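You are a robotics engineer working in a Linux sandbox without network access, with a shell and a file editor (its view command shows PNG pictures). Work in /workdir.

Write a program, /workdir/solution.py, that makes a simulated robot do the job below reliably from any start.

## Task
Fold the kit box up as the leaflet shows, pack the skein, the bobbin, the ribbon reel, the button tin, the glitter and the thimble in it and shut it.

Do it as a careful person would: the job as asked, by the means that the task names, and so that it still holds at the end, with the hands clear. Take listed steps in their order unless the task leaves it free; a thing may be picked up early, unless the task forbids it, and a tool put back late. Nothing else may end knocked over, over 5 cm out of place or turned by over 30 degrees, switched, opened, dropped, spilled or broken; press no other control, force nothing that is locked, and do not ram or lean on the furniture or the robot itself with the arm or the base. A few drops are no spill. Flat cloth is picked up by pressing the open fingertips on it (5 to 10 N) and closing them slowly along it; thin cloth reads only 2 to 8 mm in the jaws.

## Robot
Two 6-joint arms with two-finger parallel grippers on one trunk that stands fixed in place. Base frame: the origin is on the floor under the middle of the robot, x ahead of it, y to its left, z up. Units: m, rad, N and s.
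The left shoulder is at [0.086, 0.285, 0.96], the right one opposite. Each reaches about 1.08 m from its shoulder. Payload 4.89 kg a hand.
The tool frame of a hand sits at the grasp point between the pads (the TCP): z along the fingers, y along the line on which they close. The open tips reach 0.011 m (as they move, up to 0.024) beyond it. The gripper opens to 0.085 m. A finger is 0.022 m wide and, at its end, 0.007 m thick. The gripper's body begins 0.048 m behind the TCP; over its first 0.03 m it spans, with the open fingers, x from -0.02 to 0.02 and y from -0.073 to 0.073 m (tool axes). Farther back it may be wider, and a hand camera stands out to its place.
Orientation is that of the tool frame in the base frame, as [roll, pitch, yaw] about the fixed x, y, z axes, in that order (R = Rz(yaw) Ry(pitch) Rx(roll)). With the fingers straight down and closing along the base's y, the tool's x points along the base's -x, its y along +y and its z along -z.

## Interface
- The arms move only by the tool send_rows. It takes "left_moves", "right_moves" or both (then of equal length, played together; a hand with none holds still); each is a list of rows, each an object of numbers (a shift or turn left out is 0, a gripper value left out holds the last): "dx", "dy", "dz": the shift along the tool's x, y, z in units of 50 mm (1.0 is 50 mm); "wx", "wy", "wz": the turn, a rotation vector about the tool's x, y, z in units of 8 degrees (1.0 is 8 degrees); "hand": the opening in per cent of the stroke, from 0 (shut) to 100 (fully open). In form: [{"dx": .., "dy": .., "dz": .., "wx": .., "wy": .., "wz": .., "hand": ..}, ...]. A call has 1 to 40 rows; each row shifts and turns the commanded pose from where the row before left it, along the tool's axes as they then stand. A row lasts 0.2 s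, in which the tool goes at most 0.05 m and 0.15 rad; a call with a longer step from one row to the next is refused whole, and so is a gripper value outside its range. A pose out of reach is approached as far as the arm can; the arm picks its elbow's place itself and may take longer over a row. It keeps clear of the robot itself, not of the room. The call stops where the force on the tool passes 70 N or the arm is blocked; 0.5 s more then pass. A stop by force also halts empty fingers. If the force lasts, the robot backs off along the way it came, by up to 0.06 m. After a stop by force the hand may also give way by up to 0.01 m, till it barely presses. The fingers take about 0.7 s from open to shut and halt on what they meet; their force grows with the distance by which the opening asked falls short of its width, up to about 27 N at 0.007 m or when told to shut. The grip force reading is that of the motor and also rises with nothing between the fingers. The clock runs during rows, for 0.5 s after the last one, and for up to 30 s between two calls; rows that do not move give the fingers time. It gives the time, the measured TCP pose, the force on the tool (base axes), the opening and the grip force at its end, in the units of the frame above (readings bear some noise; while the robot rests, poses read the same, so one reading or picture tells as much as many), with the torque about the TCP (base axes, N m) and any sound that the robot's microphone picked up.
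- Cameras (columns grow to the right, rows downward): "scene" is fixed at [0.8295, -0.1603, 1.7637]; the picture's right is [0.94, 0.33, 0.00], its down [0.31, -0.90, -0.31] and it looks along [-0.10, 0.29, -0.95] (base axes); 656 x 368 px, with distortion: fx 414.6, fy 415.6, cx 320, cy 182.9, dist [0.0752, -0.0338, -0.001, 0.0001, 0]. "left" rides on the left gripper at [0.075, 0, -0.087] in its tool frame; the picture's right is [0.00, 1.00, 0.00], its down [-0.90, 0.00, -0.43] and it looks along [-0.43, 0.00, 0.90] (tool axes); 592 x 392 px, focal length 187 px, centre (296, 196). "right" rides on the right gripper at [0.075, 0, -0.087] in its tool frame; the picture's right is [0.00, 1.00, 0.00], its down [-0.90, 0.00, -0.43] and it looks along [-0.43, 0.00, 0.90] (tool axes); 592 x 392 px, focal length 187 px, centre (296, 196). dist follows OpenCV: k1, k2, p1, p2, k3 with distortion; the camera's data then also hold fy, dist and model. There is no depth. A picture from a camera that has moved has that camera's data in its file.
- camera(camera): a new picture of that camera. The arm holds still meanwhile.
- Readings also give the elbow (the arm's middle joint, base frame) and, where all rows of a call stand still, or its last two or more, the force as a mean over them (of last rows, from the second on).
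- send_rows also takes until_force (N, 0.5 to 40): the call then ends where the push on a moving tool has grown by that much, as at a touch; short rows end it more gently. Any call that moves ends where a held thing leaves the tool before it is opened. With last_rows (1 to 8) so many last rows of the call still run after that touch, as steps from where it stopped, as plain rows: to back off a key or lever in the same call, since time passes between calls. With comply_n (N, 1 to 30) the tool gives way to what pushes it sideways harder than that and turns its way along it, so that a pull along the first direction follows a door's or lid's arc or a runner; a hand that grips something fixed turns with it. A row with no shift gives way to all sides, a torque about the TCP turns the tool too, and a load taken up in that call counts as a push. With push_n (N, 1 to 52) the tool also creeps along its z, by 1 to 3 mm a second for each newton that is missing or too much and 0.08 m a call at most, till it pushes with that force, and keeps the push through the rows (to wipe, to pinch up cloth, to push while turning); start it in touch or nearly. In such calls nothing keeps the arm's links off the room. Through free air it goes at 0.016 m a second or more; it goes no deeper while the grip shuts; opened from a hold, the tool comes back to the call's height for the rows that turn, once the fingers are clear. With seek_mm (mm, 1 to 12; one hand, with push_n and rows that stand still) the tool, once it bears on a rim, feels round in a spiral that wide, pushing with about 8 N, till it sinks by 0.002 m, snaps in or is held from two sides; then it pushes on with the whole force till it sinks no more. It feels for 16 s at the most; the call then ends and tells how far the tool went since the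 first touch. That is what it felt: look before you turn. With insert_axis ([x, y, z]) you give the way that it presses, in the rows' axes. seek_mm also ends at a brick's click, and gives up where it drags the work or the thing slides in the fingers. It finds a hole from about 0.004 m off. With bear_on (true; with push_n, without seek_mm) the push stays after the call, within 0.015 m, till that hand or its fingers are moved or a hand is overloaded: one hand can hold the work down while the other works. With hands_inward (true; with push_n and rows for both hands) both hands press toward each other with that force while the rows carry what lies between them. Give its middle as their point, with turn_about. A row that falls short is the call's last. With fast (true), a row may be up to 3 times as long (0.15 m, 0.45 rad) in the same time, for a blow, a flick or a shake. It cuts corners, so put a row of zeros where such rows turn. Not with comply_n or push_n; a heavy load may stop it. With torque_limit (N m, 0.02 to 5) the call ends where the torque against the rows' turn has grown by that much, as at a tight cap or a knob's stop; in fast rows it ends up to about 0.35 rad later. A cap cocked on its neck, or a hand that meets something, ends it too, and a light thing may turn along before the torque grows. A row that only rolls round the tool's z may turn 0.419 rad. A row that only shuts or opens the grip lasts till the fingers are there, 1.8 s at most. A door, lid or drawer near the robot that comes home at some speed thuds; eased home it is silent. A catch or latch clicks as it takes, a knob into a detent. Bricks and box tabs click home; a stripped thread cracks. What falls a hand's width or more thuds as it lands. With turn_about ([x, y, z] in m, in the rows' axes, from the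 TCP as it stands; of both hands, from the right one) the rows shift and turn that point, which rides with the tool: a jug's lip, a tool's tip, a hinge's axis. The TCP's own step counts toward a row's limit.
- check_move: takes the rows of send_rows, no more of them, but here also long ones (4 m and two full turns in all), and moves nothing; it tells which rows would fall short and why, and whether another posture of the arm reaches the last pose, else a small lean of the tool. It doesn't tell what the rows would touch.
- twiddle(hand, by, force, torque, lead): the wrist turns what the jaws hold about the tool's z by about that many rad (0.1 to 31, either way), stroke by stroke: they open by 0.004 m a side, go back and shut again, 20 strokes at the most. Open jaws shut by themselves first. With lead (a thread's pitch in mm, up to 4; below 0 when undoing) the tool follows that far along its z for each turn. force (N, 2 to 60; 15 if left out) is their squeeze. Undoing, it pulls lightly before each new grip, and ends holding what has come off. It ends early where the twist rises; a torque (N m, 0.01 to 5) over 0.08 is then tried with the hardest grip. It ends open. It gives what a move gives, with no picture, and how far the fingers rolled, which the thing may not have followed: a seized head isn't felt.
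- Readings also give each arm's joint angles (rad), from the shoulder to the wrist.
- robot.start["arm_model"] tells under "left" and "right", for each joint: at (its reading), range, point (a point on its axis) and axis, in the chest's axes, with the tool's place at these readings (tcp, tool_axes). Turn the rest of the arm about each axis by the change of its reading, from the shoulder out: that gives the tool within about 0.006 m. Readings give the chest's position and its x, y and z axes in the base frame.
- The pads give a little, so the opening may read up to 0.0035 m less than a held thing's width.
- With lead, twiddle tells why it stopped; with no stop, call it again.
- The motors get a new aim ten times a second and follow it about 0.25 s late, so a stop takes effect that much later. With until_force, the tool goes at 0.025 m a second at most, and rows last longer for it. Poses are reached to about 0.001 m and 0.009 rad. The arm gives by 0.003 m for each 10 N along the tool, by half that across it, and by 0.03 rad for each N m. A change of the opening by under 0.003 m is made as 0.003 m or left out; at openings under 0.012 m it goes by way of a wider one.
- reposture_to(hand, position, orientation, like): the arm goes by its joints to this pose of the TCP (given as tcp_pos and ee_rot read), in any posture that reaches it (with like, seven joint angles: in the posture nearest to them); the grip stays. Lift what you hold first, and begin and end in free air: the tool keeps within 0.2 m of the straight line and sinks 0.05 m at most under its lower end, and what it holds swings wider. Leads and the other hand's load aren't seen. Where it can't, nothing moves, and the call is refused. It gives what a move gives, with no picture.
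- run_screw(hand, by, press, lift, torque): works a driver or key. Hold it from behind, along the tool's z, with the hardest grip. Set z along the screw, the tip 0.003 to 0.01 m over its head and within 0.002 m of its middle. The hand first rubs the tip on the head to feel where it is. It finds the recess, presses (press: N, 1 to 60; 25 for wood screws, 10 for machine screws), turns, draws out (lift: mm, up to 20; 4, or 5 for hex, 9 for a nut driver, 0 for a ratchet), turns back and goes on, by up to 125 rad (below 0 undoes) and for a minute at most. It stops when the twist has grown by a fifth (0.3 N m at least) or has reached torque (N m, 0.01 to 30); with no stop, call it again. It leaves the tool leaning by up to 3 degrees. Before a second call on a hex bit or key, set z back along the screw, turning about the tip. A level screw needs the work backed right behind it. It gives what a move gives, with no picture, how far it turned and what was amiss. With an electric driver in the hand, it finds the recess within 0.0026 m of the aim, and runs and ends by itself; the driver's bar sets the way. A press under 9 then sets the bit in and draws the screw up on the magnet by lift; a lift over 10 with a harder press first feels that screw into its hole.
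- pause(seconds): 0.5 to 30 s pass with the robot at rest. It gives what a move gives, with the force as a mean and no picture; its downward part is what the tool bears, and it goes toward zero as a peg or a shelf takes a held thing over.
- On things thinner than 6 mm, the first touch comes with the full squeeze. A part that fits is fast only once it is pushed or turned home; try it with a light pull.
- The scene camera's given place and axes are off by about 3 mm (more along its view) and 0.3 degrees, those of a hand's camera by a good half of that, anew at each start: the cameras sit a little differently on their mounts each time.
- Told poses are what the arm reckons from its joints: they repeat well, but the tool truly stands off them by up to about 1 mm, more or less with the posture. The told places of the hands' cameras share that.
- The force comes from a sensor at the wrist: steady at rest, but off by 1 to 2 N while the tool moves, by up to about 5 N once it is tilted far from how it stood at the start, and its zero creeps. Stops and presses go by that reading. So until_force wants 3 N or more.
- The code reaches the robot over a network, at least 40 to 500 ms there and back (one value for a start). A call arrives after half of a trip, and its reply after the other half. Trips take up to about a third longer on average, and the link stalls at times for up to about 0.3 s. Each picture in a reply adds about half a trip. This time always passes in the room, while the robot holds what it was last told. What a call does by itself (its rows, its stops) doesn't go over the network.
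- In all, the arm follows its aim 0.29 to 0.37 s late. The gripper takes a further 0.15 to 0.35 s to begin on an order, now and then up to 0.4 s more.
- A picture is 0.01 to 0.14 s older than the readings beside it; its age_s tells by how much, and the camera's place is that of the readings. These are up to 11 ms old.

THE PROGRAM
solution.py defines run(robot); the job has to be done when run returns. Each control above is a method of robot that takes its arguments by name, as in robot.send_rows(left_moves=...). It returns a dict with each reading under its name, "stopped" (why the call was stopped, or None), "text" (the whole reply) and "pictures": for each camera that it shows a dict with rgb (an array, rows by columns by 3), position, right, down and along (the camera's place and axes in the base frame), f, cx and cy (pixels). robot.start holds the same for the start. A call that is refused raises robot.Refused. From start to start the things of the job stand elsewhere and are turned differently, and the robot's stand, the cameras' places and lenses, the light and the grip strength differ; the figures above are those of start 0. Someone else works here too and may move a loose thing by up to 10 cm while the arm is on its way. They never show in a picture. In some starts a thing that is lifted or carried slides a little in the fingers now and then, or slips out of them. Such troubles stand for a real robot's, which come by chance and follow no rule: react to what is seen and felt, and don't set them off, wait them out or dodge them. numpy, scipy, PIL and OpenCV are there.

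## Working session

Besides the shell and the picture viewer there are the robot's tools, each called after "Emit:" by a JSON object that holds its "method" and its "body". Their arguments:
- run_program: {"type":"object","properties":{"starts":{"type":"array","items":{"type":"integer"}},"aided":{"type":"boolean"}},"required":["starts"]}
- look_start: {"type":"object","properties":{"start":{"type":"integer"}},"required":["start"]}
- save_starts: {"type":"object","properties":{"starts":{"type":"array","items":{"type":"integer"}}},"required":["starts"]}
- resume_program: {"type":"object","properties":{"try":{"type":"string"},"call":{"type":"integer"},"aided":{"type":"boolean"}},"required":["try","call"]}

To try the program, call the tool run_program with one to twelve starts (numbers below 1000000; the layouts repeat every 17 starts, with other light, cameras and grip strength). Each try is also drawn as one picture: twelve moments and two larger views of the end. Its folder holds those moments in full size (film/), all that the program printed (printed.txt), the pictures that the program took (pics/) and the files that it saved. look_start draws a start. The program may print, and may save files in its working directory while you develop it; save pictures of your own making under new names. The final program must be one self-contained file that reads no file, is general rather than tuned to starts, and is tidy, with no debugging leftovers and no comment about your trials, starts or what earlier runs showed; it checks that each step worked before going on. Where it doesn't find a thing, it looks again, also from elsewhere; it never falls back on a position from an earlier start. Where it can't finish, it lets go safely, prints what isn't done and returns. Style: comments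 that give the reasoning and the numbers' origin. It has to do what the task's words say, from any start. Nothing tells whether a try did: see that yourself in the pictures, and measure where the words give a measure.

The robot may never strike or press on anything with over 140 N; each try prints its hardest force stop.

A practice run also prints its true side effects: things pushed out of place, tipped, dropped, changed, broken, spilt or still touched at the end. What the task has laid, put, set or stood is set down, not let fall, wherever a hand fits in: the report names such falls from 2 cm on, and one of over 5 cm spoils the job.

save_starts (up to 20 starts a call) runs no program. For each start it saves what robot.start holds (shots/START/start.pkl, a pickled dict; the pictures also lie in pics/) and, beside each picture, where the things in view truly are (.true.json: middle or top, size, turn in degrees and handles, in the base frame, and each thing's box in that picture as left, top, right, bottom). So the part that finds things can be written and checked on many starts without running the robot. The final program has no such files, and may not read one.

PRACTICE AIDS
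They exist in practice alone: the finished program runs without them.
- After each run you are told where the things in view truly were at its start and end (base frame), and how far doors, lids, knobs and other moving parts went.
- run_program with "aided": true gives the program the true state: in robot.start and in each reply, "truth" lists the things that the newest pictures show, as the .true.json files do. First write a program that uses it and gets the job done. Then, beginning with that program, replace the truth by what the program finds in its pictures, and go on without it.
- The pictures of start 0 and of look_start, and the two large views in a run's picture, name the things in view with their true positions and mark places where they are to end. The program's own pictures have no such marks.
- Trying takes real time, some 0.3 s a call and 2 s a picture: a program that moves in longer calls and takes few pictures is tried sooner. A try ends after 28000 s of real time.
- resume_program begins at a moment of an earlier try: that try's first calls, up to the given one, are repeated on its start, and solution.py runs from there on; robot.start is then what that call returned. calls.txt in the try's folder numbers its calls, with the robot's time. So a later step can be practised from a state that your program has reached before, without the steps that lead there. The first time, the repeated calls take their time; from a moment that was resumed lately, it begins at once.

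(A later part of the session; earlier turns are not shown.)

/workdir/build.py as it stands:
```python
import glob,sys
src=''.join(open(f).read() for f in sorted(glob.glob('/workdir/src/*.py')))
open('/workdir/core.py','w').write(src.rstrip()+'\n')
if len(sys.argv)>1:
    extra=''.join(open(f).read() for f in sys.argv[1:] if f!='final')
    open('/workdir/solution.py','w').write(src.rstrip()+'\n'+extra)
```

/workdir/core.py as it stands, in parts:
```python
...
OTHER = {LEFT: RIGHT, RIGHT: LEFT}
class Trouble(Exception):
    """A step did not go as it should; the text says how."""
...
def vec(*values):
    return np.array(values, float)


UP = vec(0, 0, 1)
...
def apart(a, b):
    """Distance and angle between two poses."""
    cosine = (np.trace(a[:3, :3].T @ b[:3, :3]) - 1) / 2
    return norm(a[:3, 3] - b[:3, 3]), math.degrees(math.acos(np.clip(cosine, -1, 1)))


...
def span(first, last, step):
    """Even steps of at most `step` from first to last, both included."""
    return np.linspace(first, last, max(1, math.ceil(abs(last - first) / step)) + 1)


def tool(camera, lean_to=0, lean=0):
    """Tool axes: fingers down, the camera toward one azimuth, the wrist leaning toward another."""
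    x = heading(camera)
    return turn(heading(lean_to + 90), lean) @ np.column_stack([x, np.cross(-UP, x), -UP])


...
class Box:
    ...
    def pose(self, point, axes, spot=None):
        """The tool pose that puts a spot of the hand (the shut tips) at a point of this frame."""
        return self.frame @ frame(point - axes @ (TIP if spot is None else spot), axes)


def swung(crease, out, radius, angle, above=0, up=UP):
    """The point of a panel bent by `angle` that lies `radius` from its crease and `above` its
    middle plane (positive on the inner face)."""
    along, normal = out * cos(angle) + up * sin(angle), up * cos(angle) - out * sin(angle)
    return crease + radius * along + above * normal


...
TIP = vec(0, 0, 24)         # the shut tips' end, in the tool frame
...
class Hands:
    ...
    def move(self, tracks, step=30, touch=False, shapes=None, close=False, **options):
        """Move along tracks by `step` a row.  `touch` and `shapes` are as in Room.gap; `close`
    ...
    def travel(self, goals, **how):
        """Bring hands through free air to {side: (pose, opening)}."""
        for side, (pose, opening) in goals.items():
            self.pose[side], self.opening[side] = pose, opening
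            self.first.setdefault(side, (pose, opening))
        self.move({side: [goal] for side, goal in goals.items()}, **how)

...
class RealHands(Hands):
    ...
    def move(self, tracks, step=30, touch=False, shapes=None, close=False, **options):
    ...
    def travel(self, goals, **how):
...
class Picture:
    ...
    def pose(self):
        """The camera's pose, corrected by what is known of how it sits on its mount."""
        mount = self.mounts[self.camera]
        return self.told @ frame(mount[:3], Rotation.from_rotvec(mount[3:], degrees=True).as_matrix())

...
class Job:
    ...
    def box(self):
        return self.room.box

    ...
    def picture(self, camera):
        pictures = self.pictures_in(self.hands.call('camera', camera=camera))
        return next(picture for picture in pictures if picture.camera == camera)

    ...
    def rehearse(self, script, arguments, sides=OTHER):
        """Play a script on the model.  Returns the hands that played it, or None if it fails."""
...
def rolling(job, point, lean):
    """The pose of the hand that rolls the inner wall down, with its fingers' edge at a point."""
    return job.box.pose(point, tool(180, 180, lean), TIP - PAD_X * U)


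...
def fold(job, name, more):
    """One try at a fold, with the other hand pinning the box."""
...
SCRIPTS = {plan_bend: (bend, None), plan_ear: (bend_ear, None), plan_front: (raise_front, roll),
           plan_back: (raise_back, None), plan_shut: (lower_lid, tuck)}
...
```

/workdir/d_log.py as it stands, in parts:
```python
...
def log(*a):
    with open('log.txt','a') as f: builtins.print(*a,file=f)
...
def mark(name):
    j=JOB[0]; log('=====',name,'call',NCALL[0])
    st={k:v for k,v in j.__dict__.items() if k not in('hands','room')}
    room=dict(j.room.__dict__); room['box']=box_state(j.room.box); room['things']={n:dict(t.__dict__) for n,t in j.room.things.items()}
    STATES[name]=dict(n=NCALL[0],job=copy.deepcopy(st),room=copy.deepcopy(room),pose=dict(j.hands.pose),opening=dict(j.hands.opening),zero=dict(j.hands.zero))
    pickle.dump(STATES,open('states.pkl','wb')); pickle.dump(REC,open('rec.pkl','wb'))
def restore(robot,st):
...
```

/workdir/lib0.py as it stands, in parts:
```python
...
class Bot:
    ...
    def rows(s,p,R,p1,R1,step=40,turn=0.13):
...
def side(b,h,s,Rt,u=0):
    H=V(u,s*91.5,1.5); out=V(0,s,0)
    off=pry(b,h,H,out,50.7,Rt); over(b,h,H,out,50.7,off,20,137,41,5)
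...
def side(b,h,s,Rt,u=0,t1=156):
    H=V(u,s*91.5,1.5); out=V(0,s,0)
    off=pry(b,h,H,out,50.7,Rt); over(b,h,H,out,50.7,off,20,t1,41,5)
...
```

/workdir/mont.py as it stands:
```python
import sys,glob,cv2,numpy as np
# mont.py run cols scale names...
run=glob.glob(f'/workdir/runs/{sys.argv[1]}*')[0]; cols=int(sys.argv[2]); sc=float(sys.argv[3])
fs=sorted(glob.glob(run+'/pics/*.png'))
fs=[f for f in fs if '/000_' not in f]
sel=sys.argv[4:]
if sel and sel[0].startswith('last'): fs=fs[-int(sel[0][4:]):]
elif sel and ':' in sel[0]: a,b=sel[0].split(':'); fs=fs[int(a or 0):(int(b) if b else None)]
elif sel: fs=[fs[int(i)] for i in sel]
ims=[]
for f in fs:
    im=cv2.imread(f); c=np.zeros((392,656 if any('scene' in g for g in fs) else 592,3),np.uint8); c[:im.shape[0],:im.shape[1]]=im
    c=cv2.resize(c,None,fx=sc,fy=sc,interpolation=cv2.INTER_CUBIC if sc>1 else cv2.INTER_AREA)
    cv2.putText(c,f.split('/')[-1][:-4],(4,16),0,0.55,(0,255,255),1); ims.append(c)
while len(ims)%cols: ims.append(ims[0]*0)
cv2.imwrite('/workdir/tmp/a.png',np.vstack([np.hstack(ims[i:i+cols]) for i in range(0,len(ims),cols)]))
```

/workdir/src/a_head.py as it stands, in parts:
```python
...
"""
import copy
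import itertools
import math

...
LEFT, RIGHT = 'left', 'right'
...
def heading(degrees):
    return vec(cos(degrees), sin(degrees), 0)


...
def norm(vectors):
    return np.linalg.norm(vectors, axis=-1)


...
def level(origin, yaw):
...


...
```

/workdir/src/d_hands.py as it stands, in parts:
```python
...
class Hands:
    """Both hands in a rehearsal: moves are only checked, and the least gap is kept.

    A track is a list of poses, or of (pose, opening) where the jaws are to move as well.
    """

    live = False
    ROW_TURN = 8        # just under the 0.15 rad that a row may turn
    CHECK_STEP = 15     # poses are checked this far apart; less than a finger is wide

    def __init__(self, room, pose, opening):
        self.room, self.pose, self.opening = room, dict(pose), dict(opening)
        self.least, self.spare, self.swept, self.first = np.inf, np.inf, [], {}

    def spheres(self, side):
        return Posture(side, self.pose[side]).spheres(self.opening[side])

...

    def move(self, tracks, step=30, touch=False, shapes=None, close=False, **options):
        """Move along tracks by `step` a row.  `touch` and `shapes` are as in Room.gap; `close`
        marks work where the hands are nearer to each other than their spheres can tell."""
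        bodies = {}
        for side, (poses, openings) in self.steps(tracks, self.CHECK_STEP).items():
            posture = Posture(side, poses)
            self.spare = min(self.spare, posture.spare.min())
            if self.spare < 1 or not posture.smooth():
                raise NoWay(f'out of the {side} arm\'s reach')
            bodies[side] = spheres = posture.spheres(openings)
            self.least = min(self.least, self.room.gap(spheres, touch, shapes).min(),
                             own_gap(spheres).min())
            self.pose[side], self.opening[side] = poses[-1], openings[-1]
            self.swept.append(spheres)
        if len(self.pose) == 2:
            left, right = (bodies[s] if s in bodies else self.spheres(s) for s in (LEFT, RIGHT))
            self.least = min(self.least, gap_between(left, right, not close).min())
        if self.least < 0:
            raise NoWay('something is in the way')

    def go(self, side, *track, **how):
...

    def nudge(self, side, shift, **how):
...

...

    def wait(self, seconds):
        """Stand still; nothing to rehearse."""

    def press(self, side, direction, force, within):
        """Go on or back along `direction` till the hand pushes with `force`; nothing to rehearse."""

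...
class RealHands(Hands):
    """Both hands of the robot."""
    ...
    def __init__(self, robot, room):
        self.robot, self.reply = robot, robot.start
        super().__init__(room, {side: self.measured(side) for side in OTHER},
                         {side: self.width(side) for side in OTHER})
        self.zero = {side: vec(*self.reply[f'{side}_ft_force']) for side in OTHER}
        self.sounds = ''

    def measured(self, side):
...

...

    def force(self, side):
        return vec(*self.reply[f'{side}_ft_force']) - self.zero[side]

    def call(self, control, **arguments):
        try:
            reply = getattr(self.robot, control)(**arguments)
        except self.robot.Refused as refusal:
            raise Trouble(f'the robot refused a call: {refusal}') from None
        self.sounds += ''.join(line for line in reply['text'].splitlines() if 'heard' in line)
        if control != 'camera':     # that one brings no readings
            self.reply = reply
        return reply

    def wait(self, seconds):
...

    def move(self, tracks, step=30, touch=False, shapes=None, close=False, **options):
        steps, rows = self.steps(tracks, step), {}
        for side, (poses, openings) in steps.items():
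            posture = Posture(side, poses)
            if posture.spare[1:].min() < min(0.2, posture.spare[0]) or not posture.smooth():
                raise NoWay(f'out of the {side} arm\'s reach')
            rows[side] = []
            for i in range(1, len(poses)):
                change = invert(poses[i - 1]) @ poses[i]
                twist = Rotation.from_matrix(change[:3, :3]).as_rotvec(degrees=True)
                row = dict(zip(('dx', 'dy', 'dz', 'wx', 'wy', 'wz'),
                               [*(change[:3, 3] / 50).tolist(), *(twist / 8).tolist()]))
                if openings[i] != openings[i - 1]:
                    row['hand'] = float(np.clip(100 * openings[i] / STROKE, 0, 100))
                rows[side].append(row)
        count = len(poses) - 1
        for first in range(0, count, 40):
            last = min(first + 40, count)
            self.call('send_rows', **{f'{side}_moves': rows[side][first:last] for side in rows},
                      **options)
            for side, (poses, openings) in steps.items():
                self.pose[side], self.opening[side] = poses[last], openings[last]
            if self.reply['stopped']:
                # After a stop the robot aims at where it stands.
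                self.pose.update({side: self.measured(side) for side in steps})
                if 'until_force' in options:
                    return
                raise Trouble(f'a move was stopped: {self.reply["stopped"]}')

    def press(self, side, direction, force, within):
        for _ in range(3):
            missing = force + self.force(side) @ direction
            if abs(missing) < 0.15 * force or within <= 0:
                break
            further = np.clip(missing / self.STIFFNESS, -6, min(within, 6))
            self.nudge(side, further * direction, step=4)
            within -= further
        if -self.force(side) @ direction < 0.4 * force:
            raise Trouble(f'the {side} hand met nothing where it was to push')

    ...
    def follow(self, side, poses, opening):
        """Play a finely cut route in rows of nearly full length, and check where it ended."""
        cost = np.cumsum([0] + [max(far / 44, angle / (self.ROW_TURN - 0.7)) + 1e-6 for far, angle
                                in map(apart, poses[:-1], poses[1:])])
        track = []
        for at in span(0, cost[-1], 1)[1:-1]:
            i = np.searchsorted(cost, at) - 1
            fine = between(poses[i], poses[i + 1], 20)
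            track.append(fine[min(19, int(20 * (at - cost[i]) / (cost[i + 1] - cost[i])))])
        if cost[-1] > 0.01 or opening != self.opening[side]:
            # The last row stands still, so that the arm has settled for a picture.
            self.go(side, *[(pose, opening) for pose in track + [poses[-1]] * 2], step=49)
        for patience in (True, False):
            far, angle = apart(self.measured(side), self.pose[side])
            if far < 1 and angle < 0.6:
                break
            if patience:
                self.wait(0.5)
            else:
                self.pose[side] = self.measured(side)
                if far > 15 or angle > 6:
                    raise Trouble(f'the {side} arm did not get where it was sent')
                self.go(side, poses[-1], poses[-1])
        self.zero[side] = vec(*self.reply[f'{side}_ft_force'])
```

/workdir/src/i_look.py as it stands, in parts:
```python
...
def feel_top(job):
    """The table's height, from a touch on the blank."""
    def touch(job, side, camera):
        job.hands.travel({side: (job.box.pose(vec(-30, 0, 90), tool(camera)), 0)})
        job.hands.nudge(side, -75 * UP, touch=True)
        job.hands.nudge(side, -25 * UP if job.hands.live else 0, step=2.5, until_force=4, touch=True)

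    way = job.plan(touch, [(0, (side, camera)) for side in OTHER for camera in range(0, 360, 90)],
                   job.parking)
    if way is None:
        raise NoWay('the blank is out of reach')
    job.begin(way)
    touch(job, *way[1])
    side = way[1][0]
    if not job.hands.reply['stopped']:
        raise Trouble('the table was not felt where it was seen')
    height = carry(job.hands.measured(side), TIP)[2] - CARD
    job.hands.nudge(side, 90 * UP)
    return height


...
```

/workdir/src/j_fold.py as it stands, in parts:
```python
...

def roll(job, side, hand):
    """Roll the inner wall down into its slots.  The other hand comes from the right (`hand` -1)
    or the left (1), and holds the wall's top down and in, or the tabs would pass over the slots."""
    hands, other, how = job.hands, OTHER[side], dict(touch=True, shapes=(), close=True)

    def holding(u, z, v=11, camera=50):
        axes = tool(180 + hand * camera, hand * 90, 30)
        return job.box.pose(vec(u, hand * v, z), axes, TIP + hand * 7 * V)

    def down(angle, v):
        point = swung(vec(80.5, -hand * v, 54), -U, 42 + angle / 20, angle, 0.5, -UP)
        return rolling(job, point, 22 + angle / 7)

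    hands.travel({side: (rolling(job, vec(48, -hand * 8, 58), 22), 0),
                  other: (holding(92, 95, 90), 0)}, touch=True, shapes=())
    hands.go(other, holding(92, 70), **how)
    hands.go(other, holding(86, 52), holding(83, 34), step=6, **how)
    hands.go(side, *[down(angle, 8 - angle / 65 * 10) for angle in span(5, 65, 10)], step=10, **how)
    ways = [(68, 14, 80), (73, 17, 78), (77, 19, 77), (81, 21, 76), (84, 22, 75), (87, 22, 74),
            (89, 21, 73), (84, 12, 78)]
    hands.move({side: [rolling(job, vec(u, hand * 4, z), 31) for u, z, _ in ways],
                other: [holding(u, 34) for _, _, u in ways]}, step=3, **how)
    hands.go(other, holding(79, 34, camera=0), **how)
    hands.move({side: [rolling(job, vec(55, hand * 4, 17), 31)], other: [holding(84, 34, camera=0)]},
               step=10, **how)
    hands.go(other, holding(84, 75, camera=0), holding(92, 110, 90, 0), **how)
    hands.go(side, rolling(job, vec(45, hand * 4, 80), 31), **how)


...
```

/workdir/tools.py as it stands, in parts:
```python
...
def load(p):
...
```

View /workdir/tmp/a.png

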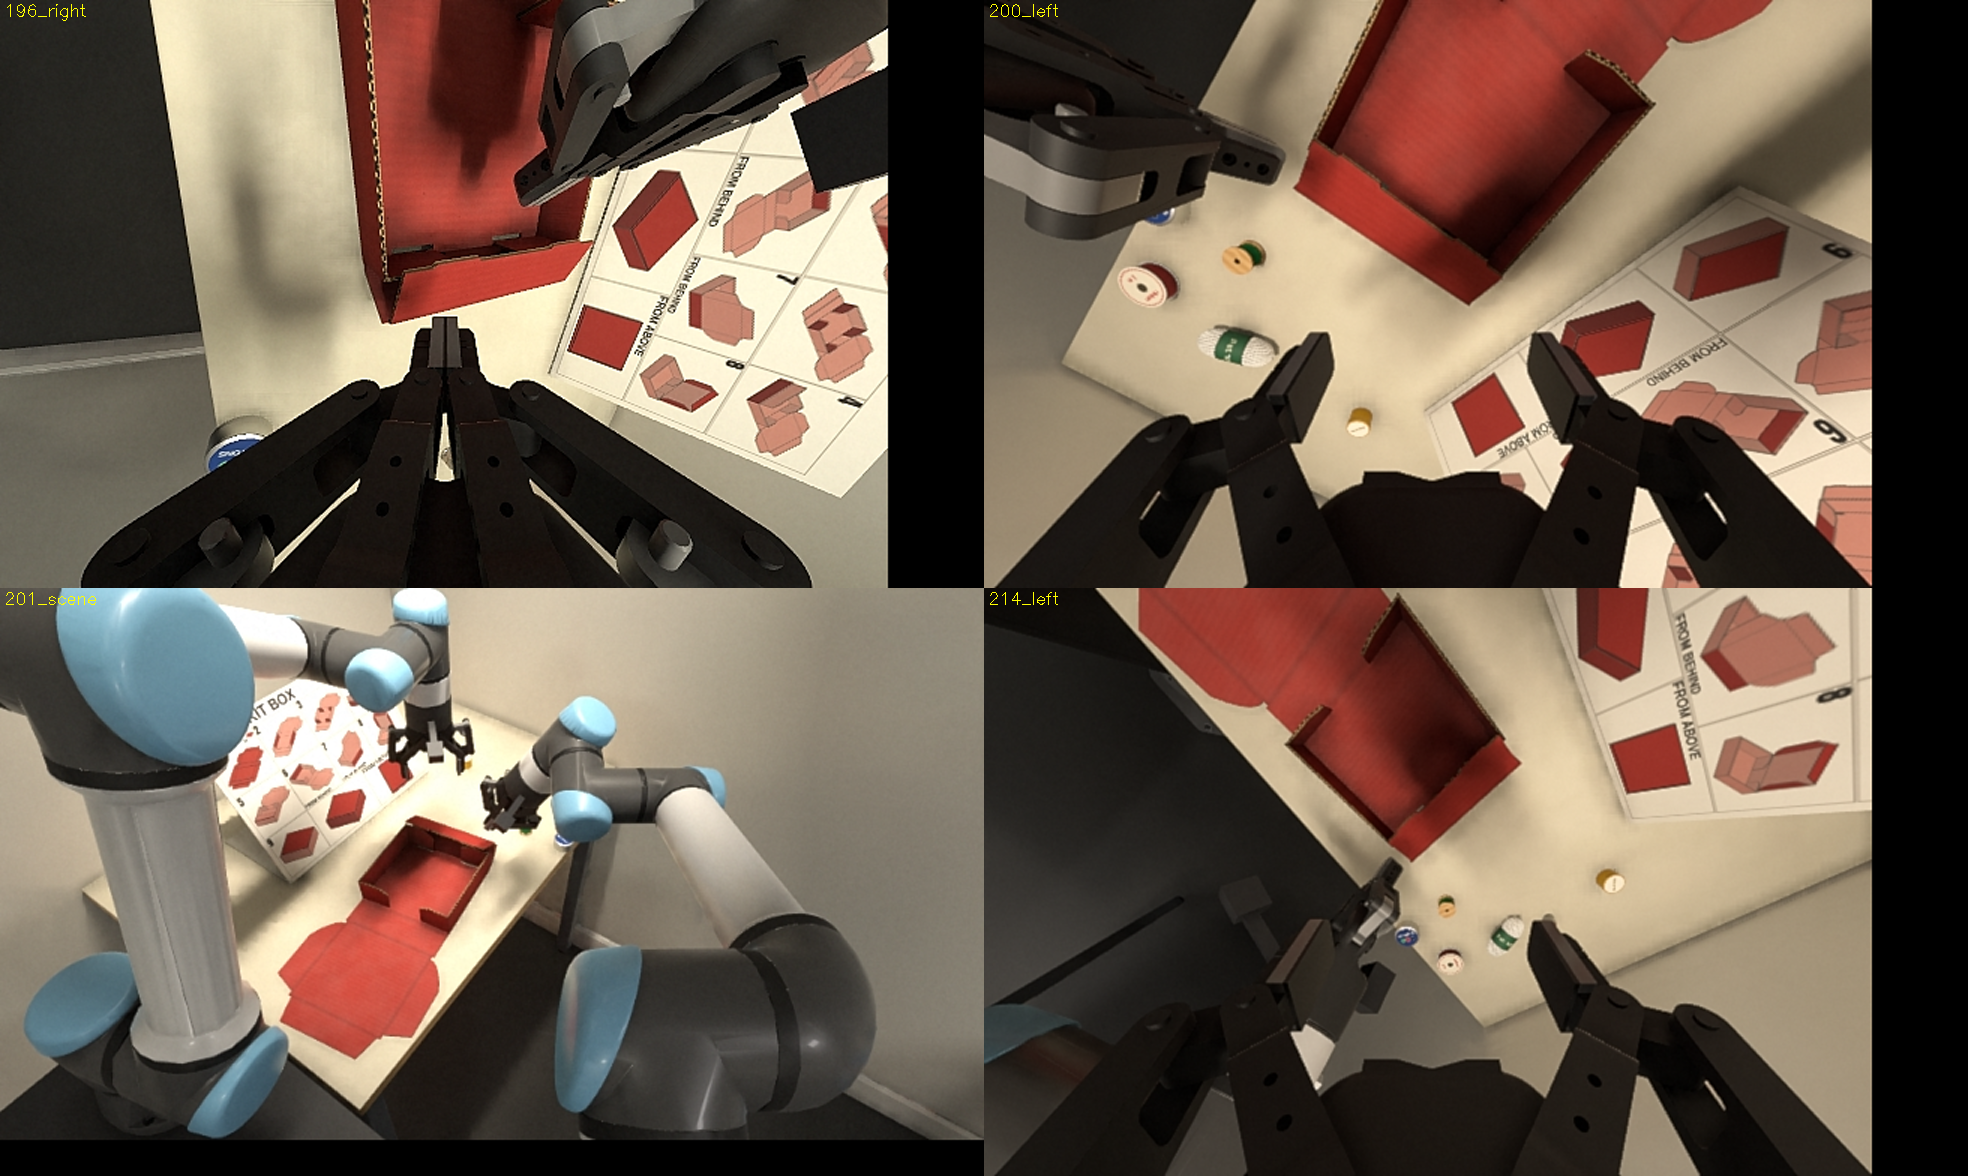

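```bash
cd /workdir; python3 - <<'E'
import re
p='src/d_hands.py'; s=open(p).read()
old=s[s.index("        if cost[-1] > 0.01 or opening != self.opening[side]:"):]
new='''        if cost[-1] < 0.01 and opening == self.opening[side]:
            return
        # The last row stands still, so that the arm has settled for a picture.
        self.go(side, *[(pose, opening) for pose in track + [poses[-1]] * 2], step=49)
        for patience in (True, False):
            far, angle = apart(self.measured(side), self.pose[side])
            if far < 2.5 and angle < 1.2:       # twice what the arm is said to be good to
                break
            if patience:
                self.wait(0.7)
            else:
                # Rows are steps from the robot's own aim, and a stop has moved that.
                self.pose[side] = self.measured(side)
                if far > 15 or angle > 6:
                    raise Trouble(f'the {side} arm did not get where it was sent')
                self.go(side, poses[-1], poses[-1])
        self.zero[side] = vec(*self.reply[f'{side}_ft_force'])


'''
s=s.replace(old,new)
s=s.replace('''                if 'until_force' in options:
                    return
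''','')
s=s.replace('''            self.call('send_rows', **{f'{side}_moves': rows[side][first:last] for side in rows},
                      **options)
''','''            self.call('send_rows', **{f'{side}_moves': rows[side][first:last] for side in rows})
''')
s=s.replace(", close=False, **options):",", close=False):")
s=s.replace('''        for _ in range(3):
            missing''','''        for _ in range(6):
            missing''')
open(p,'w').write(s)
p='src/i_look.py'; s=open(p).read()
s=s.replace('''        job.hands.nudge(side, -75 * UP, touch=True)
        job.hands.nudge(side, -25 * UP if job.hands.live else 0, step=2.5, until_force=4, touch=True)
''','''        job.hands.nudge(side, -82 * UP, step=20, touch=True)
        job.hands.press(side, -UP, 10, 18)
''')
s=s.replace('''    if not job.hands.reply['stopped']:
        raise Trouble('the table was not felt where it was seen')
''','')
open(p,'w').write(s)
p='d_log.py'; s=open(p).read()
s+='''
_follow=RealHands.follow
def follow(self,side,poses,opening):
    n=NCALL[0]; _follow(self,side,poses,opening)
    if NCALL[0]>n:
        m=self.measured(side); b=self.pose[side]
        log('    off',side[0],(m[:3,3]-b[:3,3]).round(1),Rotation.from_matrix(m[:3,:3]@b[:3,:3].T).as_rotvec(degrees=True).round(1))
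RealHands.follow=follow
def snap(job,*cams):
    for c in cams or ('scene',): job.picture(c)
'''
open(p,'w').write(s)
E
sed -n '130,160p' runs/036_start11/calls.txt | cut -c1-120; cat > emb.py <<'E'
# emb.py RUN MARK -> d_state.py with the pickled state
import sys,pickle,base64,glob
st=pickle.load(open(glob.glob(f'/workdir/runs/{sys.argv[1]}*')[0]+'/states.pkl','rb'))[sys.argv[2]]
open('/workdir/d_state.py','w').write('\nSTATE=pickle.loads(base64.b64decode(%r))\n'%base64.b64encode(pickle.dumps(st)))
print('call',st['n'])
E
python3 emb.py 036_start11 'left back ear'
```

```text
130 227.5 s send_rows
131 231.1 s pause
132 234.4 s send_rows
133 236.2 s send_rows
134 236.3 s camera
135 236.5 s camera
136 242.6 s send_rows
137 244.8 s send_rows
138 244.9 s camera
139 245.0 s camera
140 246.5 s send_rows
141 247.5 s send_rows
142 248.6 s send_rows
143 249.4 s send_rows
144 250.5 s send_rows
145 251.7 s send_rows
146 253.6 s send_rows
147 254.5 s send_rows
148 257.5 s send_rows
149 258.8 s send_rows
150 264.2 s send_rows
151 265.5 s send_rows
152 267.2 s send_rows
153 268.4 s pause
154 269.5 s send_rows
155 273.7 s send_rows
156 275.4 s send_rows
157 277.6 s send_rows
158 279.9 s send_rows
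159 283.9 s send_rows
160 286.0 s send_rows
call 135
```

```bash
cd /workdir; cat > d_x.py <<'E'
def roll2(job, side, hand):
    mark('raised'); pickle.dump((side,hand),open('args.pkl','wb'))
    hands, other, how = job.hands, OTHER[side], dict(touch=True, shapes=(), close=True)
    def holding(u, z, v=11, camera=50):
        axes = tool(180 + hand * camera, hand * 90, 30)
        return job.box.pose(vec(u, hand * v, z), axes, TIP + hand * 7 * V)
    def down(angle, v):
        point = swung(vec(80.5, -hand * v, 54), -U, 42 + angle / 20, angle, 0.5, -UP)
        return rolling(job, point, 22 + angle / 7)
    S=lambda: snap(job,other)
    hands.travel({side: (rolling(job, vec(48, -hand * 8, 58), 22), 0),
                  other: (holding(92, 95, 90), 0)}, touch=True, shapes=())
    S()
    hands.go(other, holding(92, 70), **how)
    hands.go(other, holding(86, 52), holding(83, 34), step=6, **how); S()
    hands.go(side, *[down(angle, 8 - angle / 65 * 10) for angle in span(5, 65, 10)], step=10, **how); S()
    ways = [(68, 14, 80), (73, 17, 78), (77, 19, 77), (81, 21, 76), (84, 22, 75), (87, 22, 74),
            (89, 21, 73), (84, 12, 78)]
    for u,z,b in ways:
        hands.move({side: [rolling(job, vec(u, hand * 4, z), 31)], other: [holding(b, 34)]}, step=3, **how); S()
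    hands.go(other, holding(79, 34, camera=0), **how); S(); snap(job,side,'scene')
SCRIPTS[plan_front]=(raise_front,roll2)
@guarded
def run(robot):
    job=restore(robot,STATE)
    fold(job,'front wall',0)
E
python3 build.py d_log.py d_state.py d_x.py
```

```text
(no output)
```

Emit:
{"method": "resume_program", "body": {"try": "036_start11", "call": 135, "aided": true}}

```text
start 11: the program ran to its end; ended at 290 s after 44 calls; force stops 0; side effects: kit box is still touched; kit box front is still touched; kit box roll is still touched; kit box inner is still touched; picture: runs/037_start11/film.png
truly, at the start (base frame, m): kit box middle [0.549, 0.365, 0.741], turned 101.0 degrees; skein middle [0.895, 0.345, 0.756], turned 115.0 degrees; kit box inside top [0.548, 0.364, 0.743], turned 101.0 degrees; bobbin middle [0.79, 0.295, 0.753], turned -52.0 degrees; ribbon reel middle [0.892, 0.237, 0.749], turned -12.0 degrees; button tin middle [0.799, 0.21, 0.75], turned -106.0 degrees; glitter middle [0.895, 0.527, 0.752], turned 159.0 degrees; thimble middle [0.915, 0.421, 0.751], turned -44.0 degrees; kit box right back ear middle [0.417, 0.457, 0.741], turned to 0.0 degrees (shut 90.0, open 0.0); kit box back wall middle [0.439, 0.343, 0.741], turned to -0.0 degrees (shut 90.0, open 0.0); kit box right side middle [0.526, 0.48, 0.741], turned to 0.0 degrees (shut 90.0, open 0.0); kit box right lid wing middle [0.31, 0.426, 0.741], turned to 0.0 degrees (shut 90.0, open 0.0); kit box lid middle [0.334, 0.322, 0.741], turned to 0.0 degrees (shut 90.0, open 0.0); kit box left back ear middle [0.463, 0.228, 0.741], turned to 0.0 degrees (shut 90.0, open 0.0); kit box right front ear middle [0.637, 0.502, 0.741], turned to -0.0 degrees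 (shut 90.0, open 0.0); kit box left side middle [0.572, 0.25, 0.741], turned to 0.0 degrees (shut 90.0, open 0.0)
truly, at the end (base frame, m): kit box middle [0.552, 0.372, 0.741], turned 99.0 degrees; kit box inside top [0.55, 0.372, 0.743], turned 99.0 degrees; button tin middle [0.799, 0.21, 0.75], turned -106.0 degrees; glitter middle [0.895, 0.527, 0.752], turned 159.0 degrees; kit box inner wall middle [0.63, 0.385, 0.767], turned to 91.6 degrees (shut 90.0, open 0.0); kit box wall top middle [0.633, 0.385, 0.793], turned to 88.9 degrees (shut 90.0, open 0.0); kit box front wall middle [0.637, 0.386, 0.767], turned to 90.5 degrees (shut 90.0, open 0.0); kit box left front ear middle [0.644, 0.324, 0.767], turned to 90.0 degrees (shut 90.0, open 0.0); kit box right front ear middle [0.624, 0.447, 0.767], turned to 90.0 degrees (shut 90.0, open 0.0); kit box left side middle [0.567, 0.282, 0.767], turned to 90.2 degrees (shut 90.0, open 0.0); kit box right side middle [0.537, 0.462, 0.767], turned to 90.3 degrees (shut 90.0, open 0.0); kit box left back ear middle [0.481, 0.296, 0.767], turned to 91.9 degrees (shut 90.0, open 0.0); kit box back wall middle [0.441, 0.353, 0.741], turned to 0.0 degrees (shut 90.0, open 0.0); kit box lid middle [0.335, 0.336, 0.741], turned to -0.0 degrees (shut 90.0, open 0.0); leaflet middle [0.618, 0.68, 0.873], turned 0.0 degrees; kit box left lid wing middle [0.35, 0.23, 0.742], turned to 0.1 degrees (shut 90.0, open 0.0)
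truly, parts that move: kit box right back ear turns from 90 (shut) to 0 (open) degrees: 0 at the start, -75.6 to 162.2 on the way, 92.8 at the end; kit box back wall turns from 90 (shut) to 0 (open) degrees: -0 at the start, -0.1 to 0.2 on the way, 0 at the end; kit box right side turns from 90 (shut) to 0 (open) degrees: 0 at the start, 0 to 160.1 on the way, 90.3 at the end; kit box right lid wing turns from 90 (shut) to 0 (open) degrees: 0 at the start, 0 to 0 on the way, 0 at the end; kit box lid turns from 90 (shut) to 0 (open) degrees: 0 at the start, -0.1 to 0.6 on the way, -0 at the end; kit box left back ear turns from 90 (shut) to 0 (open) degrees: 0 at the start, -71.3 to 161.3 on the way, 91.9 at the end; kit box right front ear turns from 90 (shut) to 0 (open) degrees: -0 at the start, -75.6 to 162.6 on the way, 90 at the end; kit box left side turns from 90 (shut) to 0 (open) degrees: 0 at the start, 0 to 158.7 on the way, 90.2 at the end
```

```bash
cd /workdir; sed -n '/raised/,$p' runs/037_start11/log.txt | cut -c1-200; sed -n '/^def roll/,/^def raise_back/p' runs/036_start11/solution.py | head -3 >/dev/null; python3 mont.py 037_start11 3 1 -14 -13 -12 -9 -4 -2
```

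```text
===== raised call 152
153 t272 l[37.1  9.1 54.3] F[ 3. -2.  2.] w0 R[ 97.6 -85.6  97.2] F[ 0. -0. -1.] w0  
    off r [ 0.2  0.6 -0. ] [-0.3  0.   0.3]
154   pic right true@[-0.8  0.1] 0.4 tilt0 rs=88 rfe=92 ls=87 lfe=93 lbe=93 fw=90 wt=54 iw=44
155 t273 l[37.   9.1 54.4] F[ 2. -1.  3.] w0 R[97.  -7.4 72.1] F[0. 0. 0.] w0  
156 t275 l[35.4  9.8 52.6] F[-2.  2. -2.] w0 R[92.1 -7.6 53.9] F[ 5. -5. 28.] w0  
157   pic right true@[0.4 0.9] 0.4 tilt0 rs=88 rfe=92 ls=87 lfe=93 lbe=93 fw=91 wt=57 iw=40
158 t278 L[49.4  0.   8.8] F[-1.  1.  4.] w0 r[91.6 -7.7 53. ] F[ 2. -4. 27.] w0  
159   pic right true@[0.4 0.9] 0.4 tilt0 rs=90 rfe=92 rbe=92 ls=90 lfe=92 fw=90 wt=97 iw=56
160 t279 L[53.8 -1.4  8.7] F[-10.   2.   4.] w0 R[91.6 -7.7 53.1] F[13.  0. 25.] w0  
161   pic right true@[0.4 0.9] 0.4 tilt0 rs=90 rfe=92 rbe=92 ls=90 lfe=92 fw=90 wt=96 iw=61
162 t280 L[56.2 -2.8 10.2] F[-17.   0.   1.] w0 R[92.  -8.5 53.4] F[19.  1. 25.] w0  
163   pic right true@[ 0.2 -0.1] 0.4 tilt0 rs=90 rfe=92 rbe=92 ls=90 lfe=92 fw=91 wt=92 iw=67
164 t281 L[59.1 -3.  11.7] F[-18.  -1.   2.] w0 R[92.  -8.7 53.5] F[22.  2. 24.] w0  
165   pic right true@[0.4 0.9] 0.4 tilt0 rs=90 rfe=92 rbe=92 ls=90 lfe=92 fw=91 wt=83 iw=81
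166 t282 L[63.1 -3.4 13.9] F[-19.  -2.   0.] w0 R[92.1 -9.  53.8] F[26.  2. 24.] w0  
167   pic right true@[1.4 0.7] -0.6 tilt0 rs=90 rfe=92 rbe=92 ls=90 lfe=92 fw=91 wt=75 iw=93
168 t284 L[65.6 -3.4 14.4] F[-19.  -3.   0.] w0 R[92.2 -9.  53.9] F[27.  0. 25.] w0  
169   pic right true@[0.4 0.9] -0.6 tilt0 rs=90 rfe=92 rbe=92 ls=90 lfe=92 fw=91 wt=70 iw=102
170 t285 L[69.8 -3.4 14.9] F[-17.  -2.   2.] w0 R[90.6 -9.2 53.7] F[24.  1. 25.] w0  ['heard: click, click']
171   pic right true@[0.6 1.9] -1.6 tilt0 rs=90 rfe=90 rbe=92 ls=90 lfe=90 fw=90 wt=81 iw=100
172 t286 L[69.8 -3.4 14.9] F[-22.  -2.   4.] w0 R[90.5 -9.2 53.7] F[29.  2. 23.] w0  
173   pic right true@[0.6 1.9] -1.6 tilt0 rs=90 rfe=90 rbe=92 ls=90 lfe=90 fw=90 wt=81 iw=100
174 t287 L[69.7 -3.3  8.7] F[-8. -2.  8.] w0 R[90.5 -9.2 53.5] F[13. -4. 26.] w0  
175   pic right true@[0.6 1.9] -1.6 tilt0 rs=90 rfe=90 rbe=92 ls=90 lfe=90 fw=90 wt=82 iw=99
176 t290 l[69.9 -3.4  8.5] F[-8. -3.  8.] w0 R[84.7 -5.8 54.8] F[ 9. -3. 27.] w0  
177   pic right true@[0.6 1.9] -1.6 tilt0 rs=90 rfe=90 rbe=92 ls=90 lfe=90 fw=90 wt=89 iw=92
178   pic left true@[0.6 1.9] -1.6 tilt0 rs=90 rfe=90 rbe=92 ls=90 lfe=90 fw=90 wt=89 iw=92
179   pic scene true@[0.6 1.9] -1.6 tilt0 rs=90 rfe=90 rbe=92 ls=90 lfe=90 fw=90 wt=89 iw=92
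```

View /workdir/tmp/a.png

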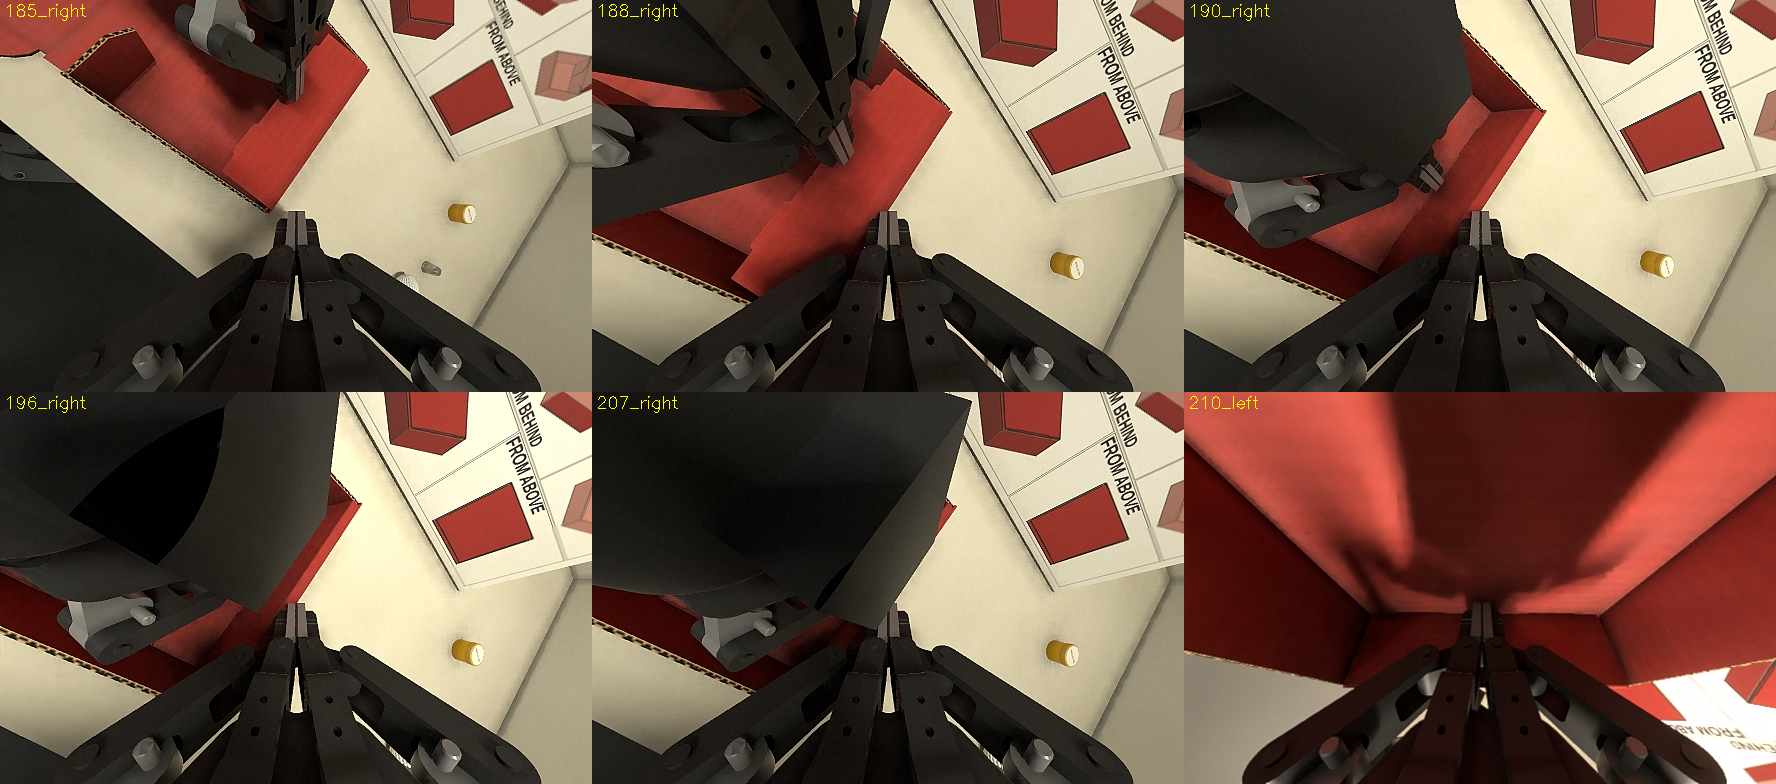

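```bash
cd /workdir; python3 - <<'E'
p='src/j_fold.py'; s=open(p).read()
old=s[s.index("def roll(job"):s.index("def raise_back")]
new='''def holding(job, hand, u, z, v=11, camera=50):
    """The pose of the hand that holds the front wall's top, from the right (`hand` -1) or the
    left (1).  Its tips' lower edge slopes down outward, so it presses down and in at once; with
    `camera` 0 that edge is level."""
    axes = tool(180 + hand * camera, hand * 90, 30)
    return job.box.pose(vec(u, hand * v, z), axes, TIP + hand * 7 * V)


def roll(job, side, hand):
    """Roll the inner wall down till its two tabs click into their slots.  They scrape over the
    floor on the way, which takes 20 N, so the other hand holds against that."""
    hands, other, how = job.hands, OTHER[side], dict(touch=True, shapes=(), close=True)
    hold = functools.partial(holding, job, hand)

    def down(angle, v):
        point = swung(vec(80.5, -hand * v, 54), -U, 42 + angle / 20, angle, 0.5, -UP)
        return rolling(job, point, 22 + angle / 7)

    def squeeze(*ways):
        hands.move({side: [rolling(job, vec(u, hand * 4, z), 31) for u, z, _ in ways],
                    other: [hold(u, 34) for _, _, u in ways]}, step=3, **how)

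    hands.travel({side: (rolling(job, vec(48, -hand * 8, 58), 22), 0), other: (hold(92, 95, 90), 0)},
                 touch=True, shapes=())
    hands.go(other, hold(92, 70), **how)
    hands.go(other, hold(86, 52), hold(83, 34), step=6, **how)      # aimed 20 deep, for 28 N
    hands.go(side, *[down(angle, 8 - angle / 6.5) for angle in span(5, 65, 10)], step=10, **how)
    squeeze((68, 14, 80), (73, 17, 78), (77, 19, 77), (81, 21, 76), (84, 22, 75))
    for _ in range(2):
        # Push on, and upward so that friction eases the tabs; then draw and press the wall down.
        for more in range(3, 19, 3):
            if hands.clicks >= 2 or norm(hands.force(side)) > 36:
                break
            squeeze((84 + more, 22 + more / 4, 75 - 0.6 * more))
        squeeze((85, 12, 77))
        hands.go(other, hold(79, 34, camera=0), **how)
        if hands.clicks >= 2 or not hands.live:
            break
    hands.move({side: [rolling(job, vec(55, hand * 4, 17), 31)], other: [hold(84, 34, camera=0)]},
               step=10, **how)
    hands.move({side: [rolling(job, vec(30, hand * 4, 25), 31), rolling(job, vec(25, hand * 4, 85), 31)],
                other: [hold(84, 34, camera=0)] * 2}, **how)
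    hands.go(other, hold(84, 75, camera=0), hold(92, 110, 90, 0), **how)


'''
s=s.replace(old,new); open(p,'w').write(s)
p='src/a_head.py'; s=open(p).read()
s=s.replace("import copy\n","import copy\nimport functools\n"); open(p,'w').write(s)
p='src/d_hands.py'; s=open(p).read()
s=s.replace("""    live = False
""","""    live = False
    clicks = 0          # how many have been heard
""")
s=s.replace("""        self.sounds = ''
""","")
s=s.replace("""        self.sounds += ''.join(line for line in reply['text'].splitlines() if 'heard' in line)
""","""        self.clicks += sum(line.count('click') for line in reply['text'].splitlines()
                           if line.startswith('heard'))
""")
s=s.replace('''    def wait(self, seconds):
        """Stand still; nothing to rehearse."""
''','''    def force(self, side):
        """The force on a hand; none in a rehearsal."""
        return np.zeros(3)

    def wait(self, seconds):
        """Stand still; nothing to rehearse."""
''')
open(p,'w').write(s)
E
python3 emb.py 037_start11 raised
cat > d_x.py <<'E'
@guarded
def run(robot):
    job=restore(robot,STATE)
    job.box.origin+=-3.5*heading(job.box.yaw)
    roll(job,'left',-1); snap(job,LEFT,RIGHT)
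E
python3 build.py d_log.py d_state.py d_x.py
```

```text
call 152
```

Emit:
{"method": "resume_program", "body": {"try": "037_start11", "call": 152, "aided": true}}

```text
start 11: the program ran to its end; ended at 295 s after 17 calls; force stops 0; side effects: none; picture: runs/038_start11/film.png
truly, at the start (base frame, m): kit box middle [0.549, 0.365, 0.741], turned 101.0 degrees; skein middle [0.895, 0.345, 0.756], turned 115.0 degrees; kit box inside top [0.548, 0.364, 0.743], turned 101.0 degrees; bobbin middle [0.79, 0.295, 0.753], turned -52.0 degrees; ribbon reel middle [0.892, 0.237, 0.749], turned -12.0 degrees; button tin middle [0.799, 0.21, 0.75], turned -106.0 degrees; glitter middle [0.895, 0.527, 0.752], turned 159.0 degrees; thimble middle [0.915, 0.421, 0.751], turned -44.0 degrees; kit box right back ear middle [0.417, 0.457, 0.741], turned to 0.0 degrees (shut 90.0, open 0.0); kit box back wall middle [0.439, 0.343, 0.741], turned to -0.0 degrees (shut 90.0, open 0.0); kit box right side middle [0.526, 0.48, 0.741], turned to 0.0 degrees (shut 90.0, open 0.0); kit box right lid wing middle [0.31, 0.426, 0.741], turned to 0.0 degrees (shut 90.0, open 0.0); kit box lid middle [0.334, 0.322, 0.741], turned to 0.0 degrees (shut 90.0, open 0.0); kit box left back ear middle [0.463, 0.228, 0.741], turned to 0.0 degrees (shut 90.0, open 0.0); kit box right front ear middle [0.637, 0.502, 0.741], turned to -0.0 degrees (shut 90.0, open 0.0); kit box left side middle [0.572, 0.25, 0.741], turned to 0.0 degrees (shut 90.0, open 0.0)
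truly, at the end (base frame, m): kit box middle [0.553, 0.376, 0.742], turned 98.0 degrees; skein middle [0.895, 0.345, 0.756], turned 115.0 degrees; kit box inside top [0.552, 0.376, 0.743], turned 98.0 degrees; bobbin middle [0.79, 0.295, 0.753], turned -52.0 degrees; ribbon reel middle [0.892, 0.237, 0.749], turned -12.0 degrees; button tin middle [0.799, 0.21, 0.75], turned -106.0 degrees; glitter middle [0.895, 0.527, 0.752], turned 159.0 degrees; thimble middle [0.915, 0.421, 0.751], turned -44.0 degrees; kit box wall top middle [0.636, 0.387, 0.792], turned to 91.3 degrees (shut 90.0, open 0.0); kit box inner wall middle [0.632, 0.387, 0.767], turned to 87.9 degrees (shut 90.0, open 0.0); kit box left side middle [0.566, 0.285, 0.767], turned to 90.2 degrees (shut 90.0, open 0.0); kit box left front ear middle [0.644, 0.326, 0.767], turned to 89.6 degrees (shut 90.0, open 0.0); kit box front wall middle [0.639, 0.388, 0.767], turned to 89.4 degrees (shut 90.0, open 0.0); kit box left back ear middle [0.48, 0.302, 0.767], turned to 91.9 degrees (shut 90.0, open 0.0); kit box right side middle [0.541, 0.466, 0.767], turned to 90.3 degrees (shut 90.0, open 0.0); kit box right back ear middle [0.464, 0.427, 0.767], turned to 92.6 degrees (shut 90.0, open 0.0)
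truly, parts that move: kit box right back ear turns from 90 (shut) to 0 (open) degrees: 0 at the start, 0 to 93 on the way, 92.6 at the end; kit box back wall turns from 90 (shut) to 0 (open) degrees: -0 at the start, -0.1 to -0 on the way, 0 at the end; kit box right side turns from 90 (shut) to 0 (open) degrees: 0 at the start, 0 to 90.3 on the way, 90.3 at the end; kit box right lid wing turns from 90 (shut) to 0 (open) degrees: 0 at the start, 0 to 0 on the way, 0 at the end; kit box lid turns from 90 (shut) to 0 (open) degrees: 0 at the start, 0 to 0.6 on the way, 0.6 at the end; kit box left back ear turns from 90 (shut) to 0 (open) degrees: 0 at the start, 0 to 92.2 on the way, 91.9 at the end; kit box right front ear turns from 90 (shut) to 0 (open) degrees: -0 at the start, -0 to 93.2 on the way, 89.6 at the end; kit box left side turns from 90 (shut) to 0 (open) degrees: 0 at the start, 0 to 90.2 on the way, 90.2 at the end
```

```bash
cd /workdir; cat runs/038*/log.txt | cut -c1-200
```

```text
153 t268 L[37.   9.  53.9] F[ 3. -1.  2.] w0  
    off l [-1.   0.9  0.1] [ 0.1  0.1 -0.1]
154 t272 R[ 97.7 -85.9  97.7] F[ 0.  0. -1.] w0  
    off r [0.3 0.3 0.5] [-0.   0.1 -0.1]
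155 t274 R[97.  -7.3 72.2] F[ 0. -1.  1.] w0  
156 t276 l[35.7  9.  53. ] F[-5.  2. -5.] w0 R[91.7 -8.1 56.2] F[ 6. -4. 31.] w0  
157 t278 L[49.6 -0.   8.7] F[-4.  1.  4.] w0 r[91.4 -8.  54.3] F[ 2. -4. 28.] w0  
158 t281 L[64.4 -3.  13.4] F[-27.  -2.  -3.] w0 R[92.2 -8.7 55.2] F[26.  3. 25.] w0  
159 t282 L[65.9 -3.3 14. ] F[-29.  -2.  -3.] w0 R[92.1 -8.8 55.5] F[31.  5. 26.] w0  
160 t283 L[67.9 -3.4 14.1] F[-34.  -1.  -3.] w0 R[90.8 -9.  56.1] F[32.  4. 26.] w0  
161 t284 L[74.5 -3.5 18.5] F[-26.  -2.  -1.] w0 R[87.3 -9.8 57.3] F[30.  1. 29.] w0  
162 t286 L[75.  -4.1 18.1] F[-40.  -2.  14.] w0 R[ 86.5 -11.1  57.5] F[29. -1. 28.] w0  ['heard: click, click']
163 t287 L[75.  -2.6  8.6] F[ 1. -0.  3.] w0 R[ 86.9 -11.5  57.4] F[  1. -12.  33.] w0  
164 t289 l[74.6 -3.1  8.5] F[-0. -2.  4.] w0 R[83.5 -8.5 54.5] F[  1. -12.  26.] w0  
165 t291 L[44.8 -3.2 11. ] F[ 1. -1. -2.] w0 R[86.2 -6.2 54.5] F[-3. -9. 27.] w0  
166 t293 L[16.  -2.6 78.2] F[ 0. -1. -2.] w0 R[86.2 -5.7 54.5] F[-2. -8. 27.] w0  
167 t295 R[ 92.1 -83.7 113.4] F[ 0. -0.  0.] w0  
168   pic left true@[5.8 5.6] -2.6 tilt0 rs=90 rfe=90 rbe=92 ls=90 lfe=90 lbe=93 fw=89 wt=91 iw=88
169   pic right true@[5.8 5.6] -2.6 tilt0 rs=90 rfe=90 rbe=92 ls=90 lbe=93 fw=89 wt=91 iw=88
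```

```bash
cd /workdir; sed -i 's/origin+=-3.5/origin+=5.0/' d_x.py; python3 build.py d_log.py d_state.py d_x.py
```

```text
(no output)
```

Emit:
{"method": "resume_program", "body": {"try": "037_start11", "call": 152, "aided": true}}

```text
start 11: the program ran to its end; ended at 292 s after 14 calls; force stops 0; side effects: none; picture: runs/039_start11/film.png
truly, at the start (base frame, m): kit box middle [0.549, 0.365, 0.741], turned 101.0 degrees; skein middle [0.895, 0.345, 0.756], turned 115.0 degrees; kit box inside top [0.548, 0.364, 0.743], turned 101.0 degrees; bobbin middle [0.79, 0.295, 0.753], turned -52.0 degrees; ribbon reel middle [0.892, 0.237, 0.749], turned -12.0 degrees; button tin middle [0.799, 0.21, 0.75], turned -106.0 degrees; glitter middle [0.895, 0.527, 0.752], turned 159.0 degrees; thimble middle [0.915, 0.421, 0.751], turned -44.0 degrees; kit box right back ear middle [0.417, 0.457, 0.741], turned to 0.0 degrees (shut 90.0, open 0.0); kit box back wall middle [0.439, 0.343, 0.741], turned to -0.0 degrees (shut 90.0, open 0.0); kit box right side middle [0.526, 0.48, 0.741], turned to 0.0 degrees (shut 90.0, open 0.0); kit box right lid wing middle [0.31, 0.426, 0.741], turned to 0.0 degrees (shut 90.0, open 0.0); kit box lid middle [0.334, 0.322, 0.741], turned to 0.0 degrees (shut 90.0, open 0.0); kit box left back ear middle [0.463, 0.228, 0.741], turned to 0.0 degrees (shut 90.0, open 0.0); kit box right front ear middle [0.637, 0.502, 0.741], turned to -0.0 degrees (shut 90.0, open 0.0); kit box left side middle [0.572, 0.25, 0.741], turned to 0.0 degrees (shut 90.0, open 0.0)
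truly, at the end (base frame, m): kit box middle [0.558, 0.374, 0.742], turned 98.0 degrees; skein middle [0.895, 0.345, 0.756], turned 115.0 degrees; kit box inside top [0.556, 0.374, 0.743], turned 98.0 degrees; bobbin middle [0.79, 0.295, 0.753], turned -52.0 degrees; ribbon reel middle [0.892, 0.237, 0.749], turned -12.0 degrees; button tin middle [0.799, 0.21, 0.75], turned -106.0 degrees; glitter middle [0.895, 0.527, 0.752], turned 159.0 degrees; thimble middle [0.915, 0.421, 0.751], turned -44.0 degrees; kit box wall top middle [0.64, 0.386, 0.792], turned to 91.4 degrees (shut 90.0, open 0.0); kit box inner wall middle [0.636, 0.386, 0.767], turned to 87.8 degrees (shut 90.0, open 0.0); kit box front wall middle [0.644, 0.387, 0.767], turned to 89.4 degrees (shut 90.0, open 0.0); kit box left side middle [0.571, 0.284, 0.767], turned to 90.2 degrees (shut 90.0, open 0.0); kit box left front ear middle [0.649, 0.325, 0.767], turned to 89.6 degrees (shut 90.0, open 0.0); kit box right side middle [0.544, 0.464, 0.767], turned to 90.3 degrees (shut 90.0, open 0.0); kit box left back ear middle [0.486, 0.3, 0.767], turned to 91.9 degrees (shut 90.0, open 0.0); kit box right back ear middle [0.467, 0.424, 0.767], turned to 92.5 degrees (shut 90.0, open 0.0)
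truly, parts that move: kit box right back ear turns from 90 (shut) to 0 (open) degrees: 0 at the start, 0 to 92.8 on the way, 92.5 at the end; kit box back wall turns from 90 (shut) to 0 (open) degrees: -0 at the start, -0 to -0 on the way, -0 at the end; kit box right side turns from 90 (shut) to 0 (open) degrees: 0 at the start, 0 to 90.3 on the way, 90.3 at the end; kit box right lid wing turns from 90 (shut) to 0 (open) degrees: 0 at the start, 0 to 0 on the way, 0 at the end; kit box lid turns from 90 (shut) to 0 (open) degrees: 0 at the start, 0 to 0 on the way, 0 at the end; kit box left back ear turns from 90 (shut) to 0 (open) degrees: 0 at the start, 0 to 92.1 on the way, 91.9 at the end; kit box right front ear turns from 90 (shut) to 0 (open) degrees: -0 at the start, -0 to 93.1 on the way, 89.6 at the end; kit box left side turns from 90 (shut) to 0 (open) degrees: 0 at the start, 0 to 90.2 on the way, 90.2 at the end
```

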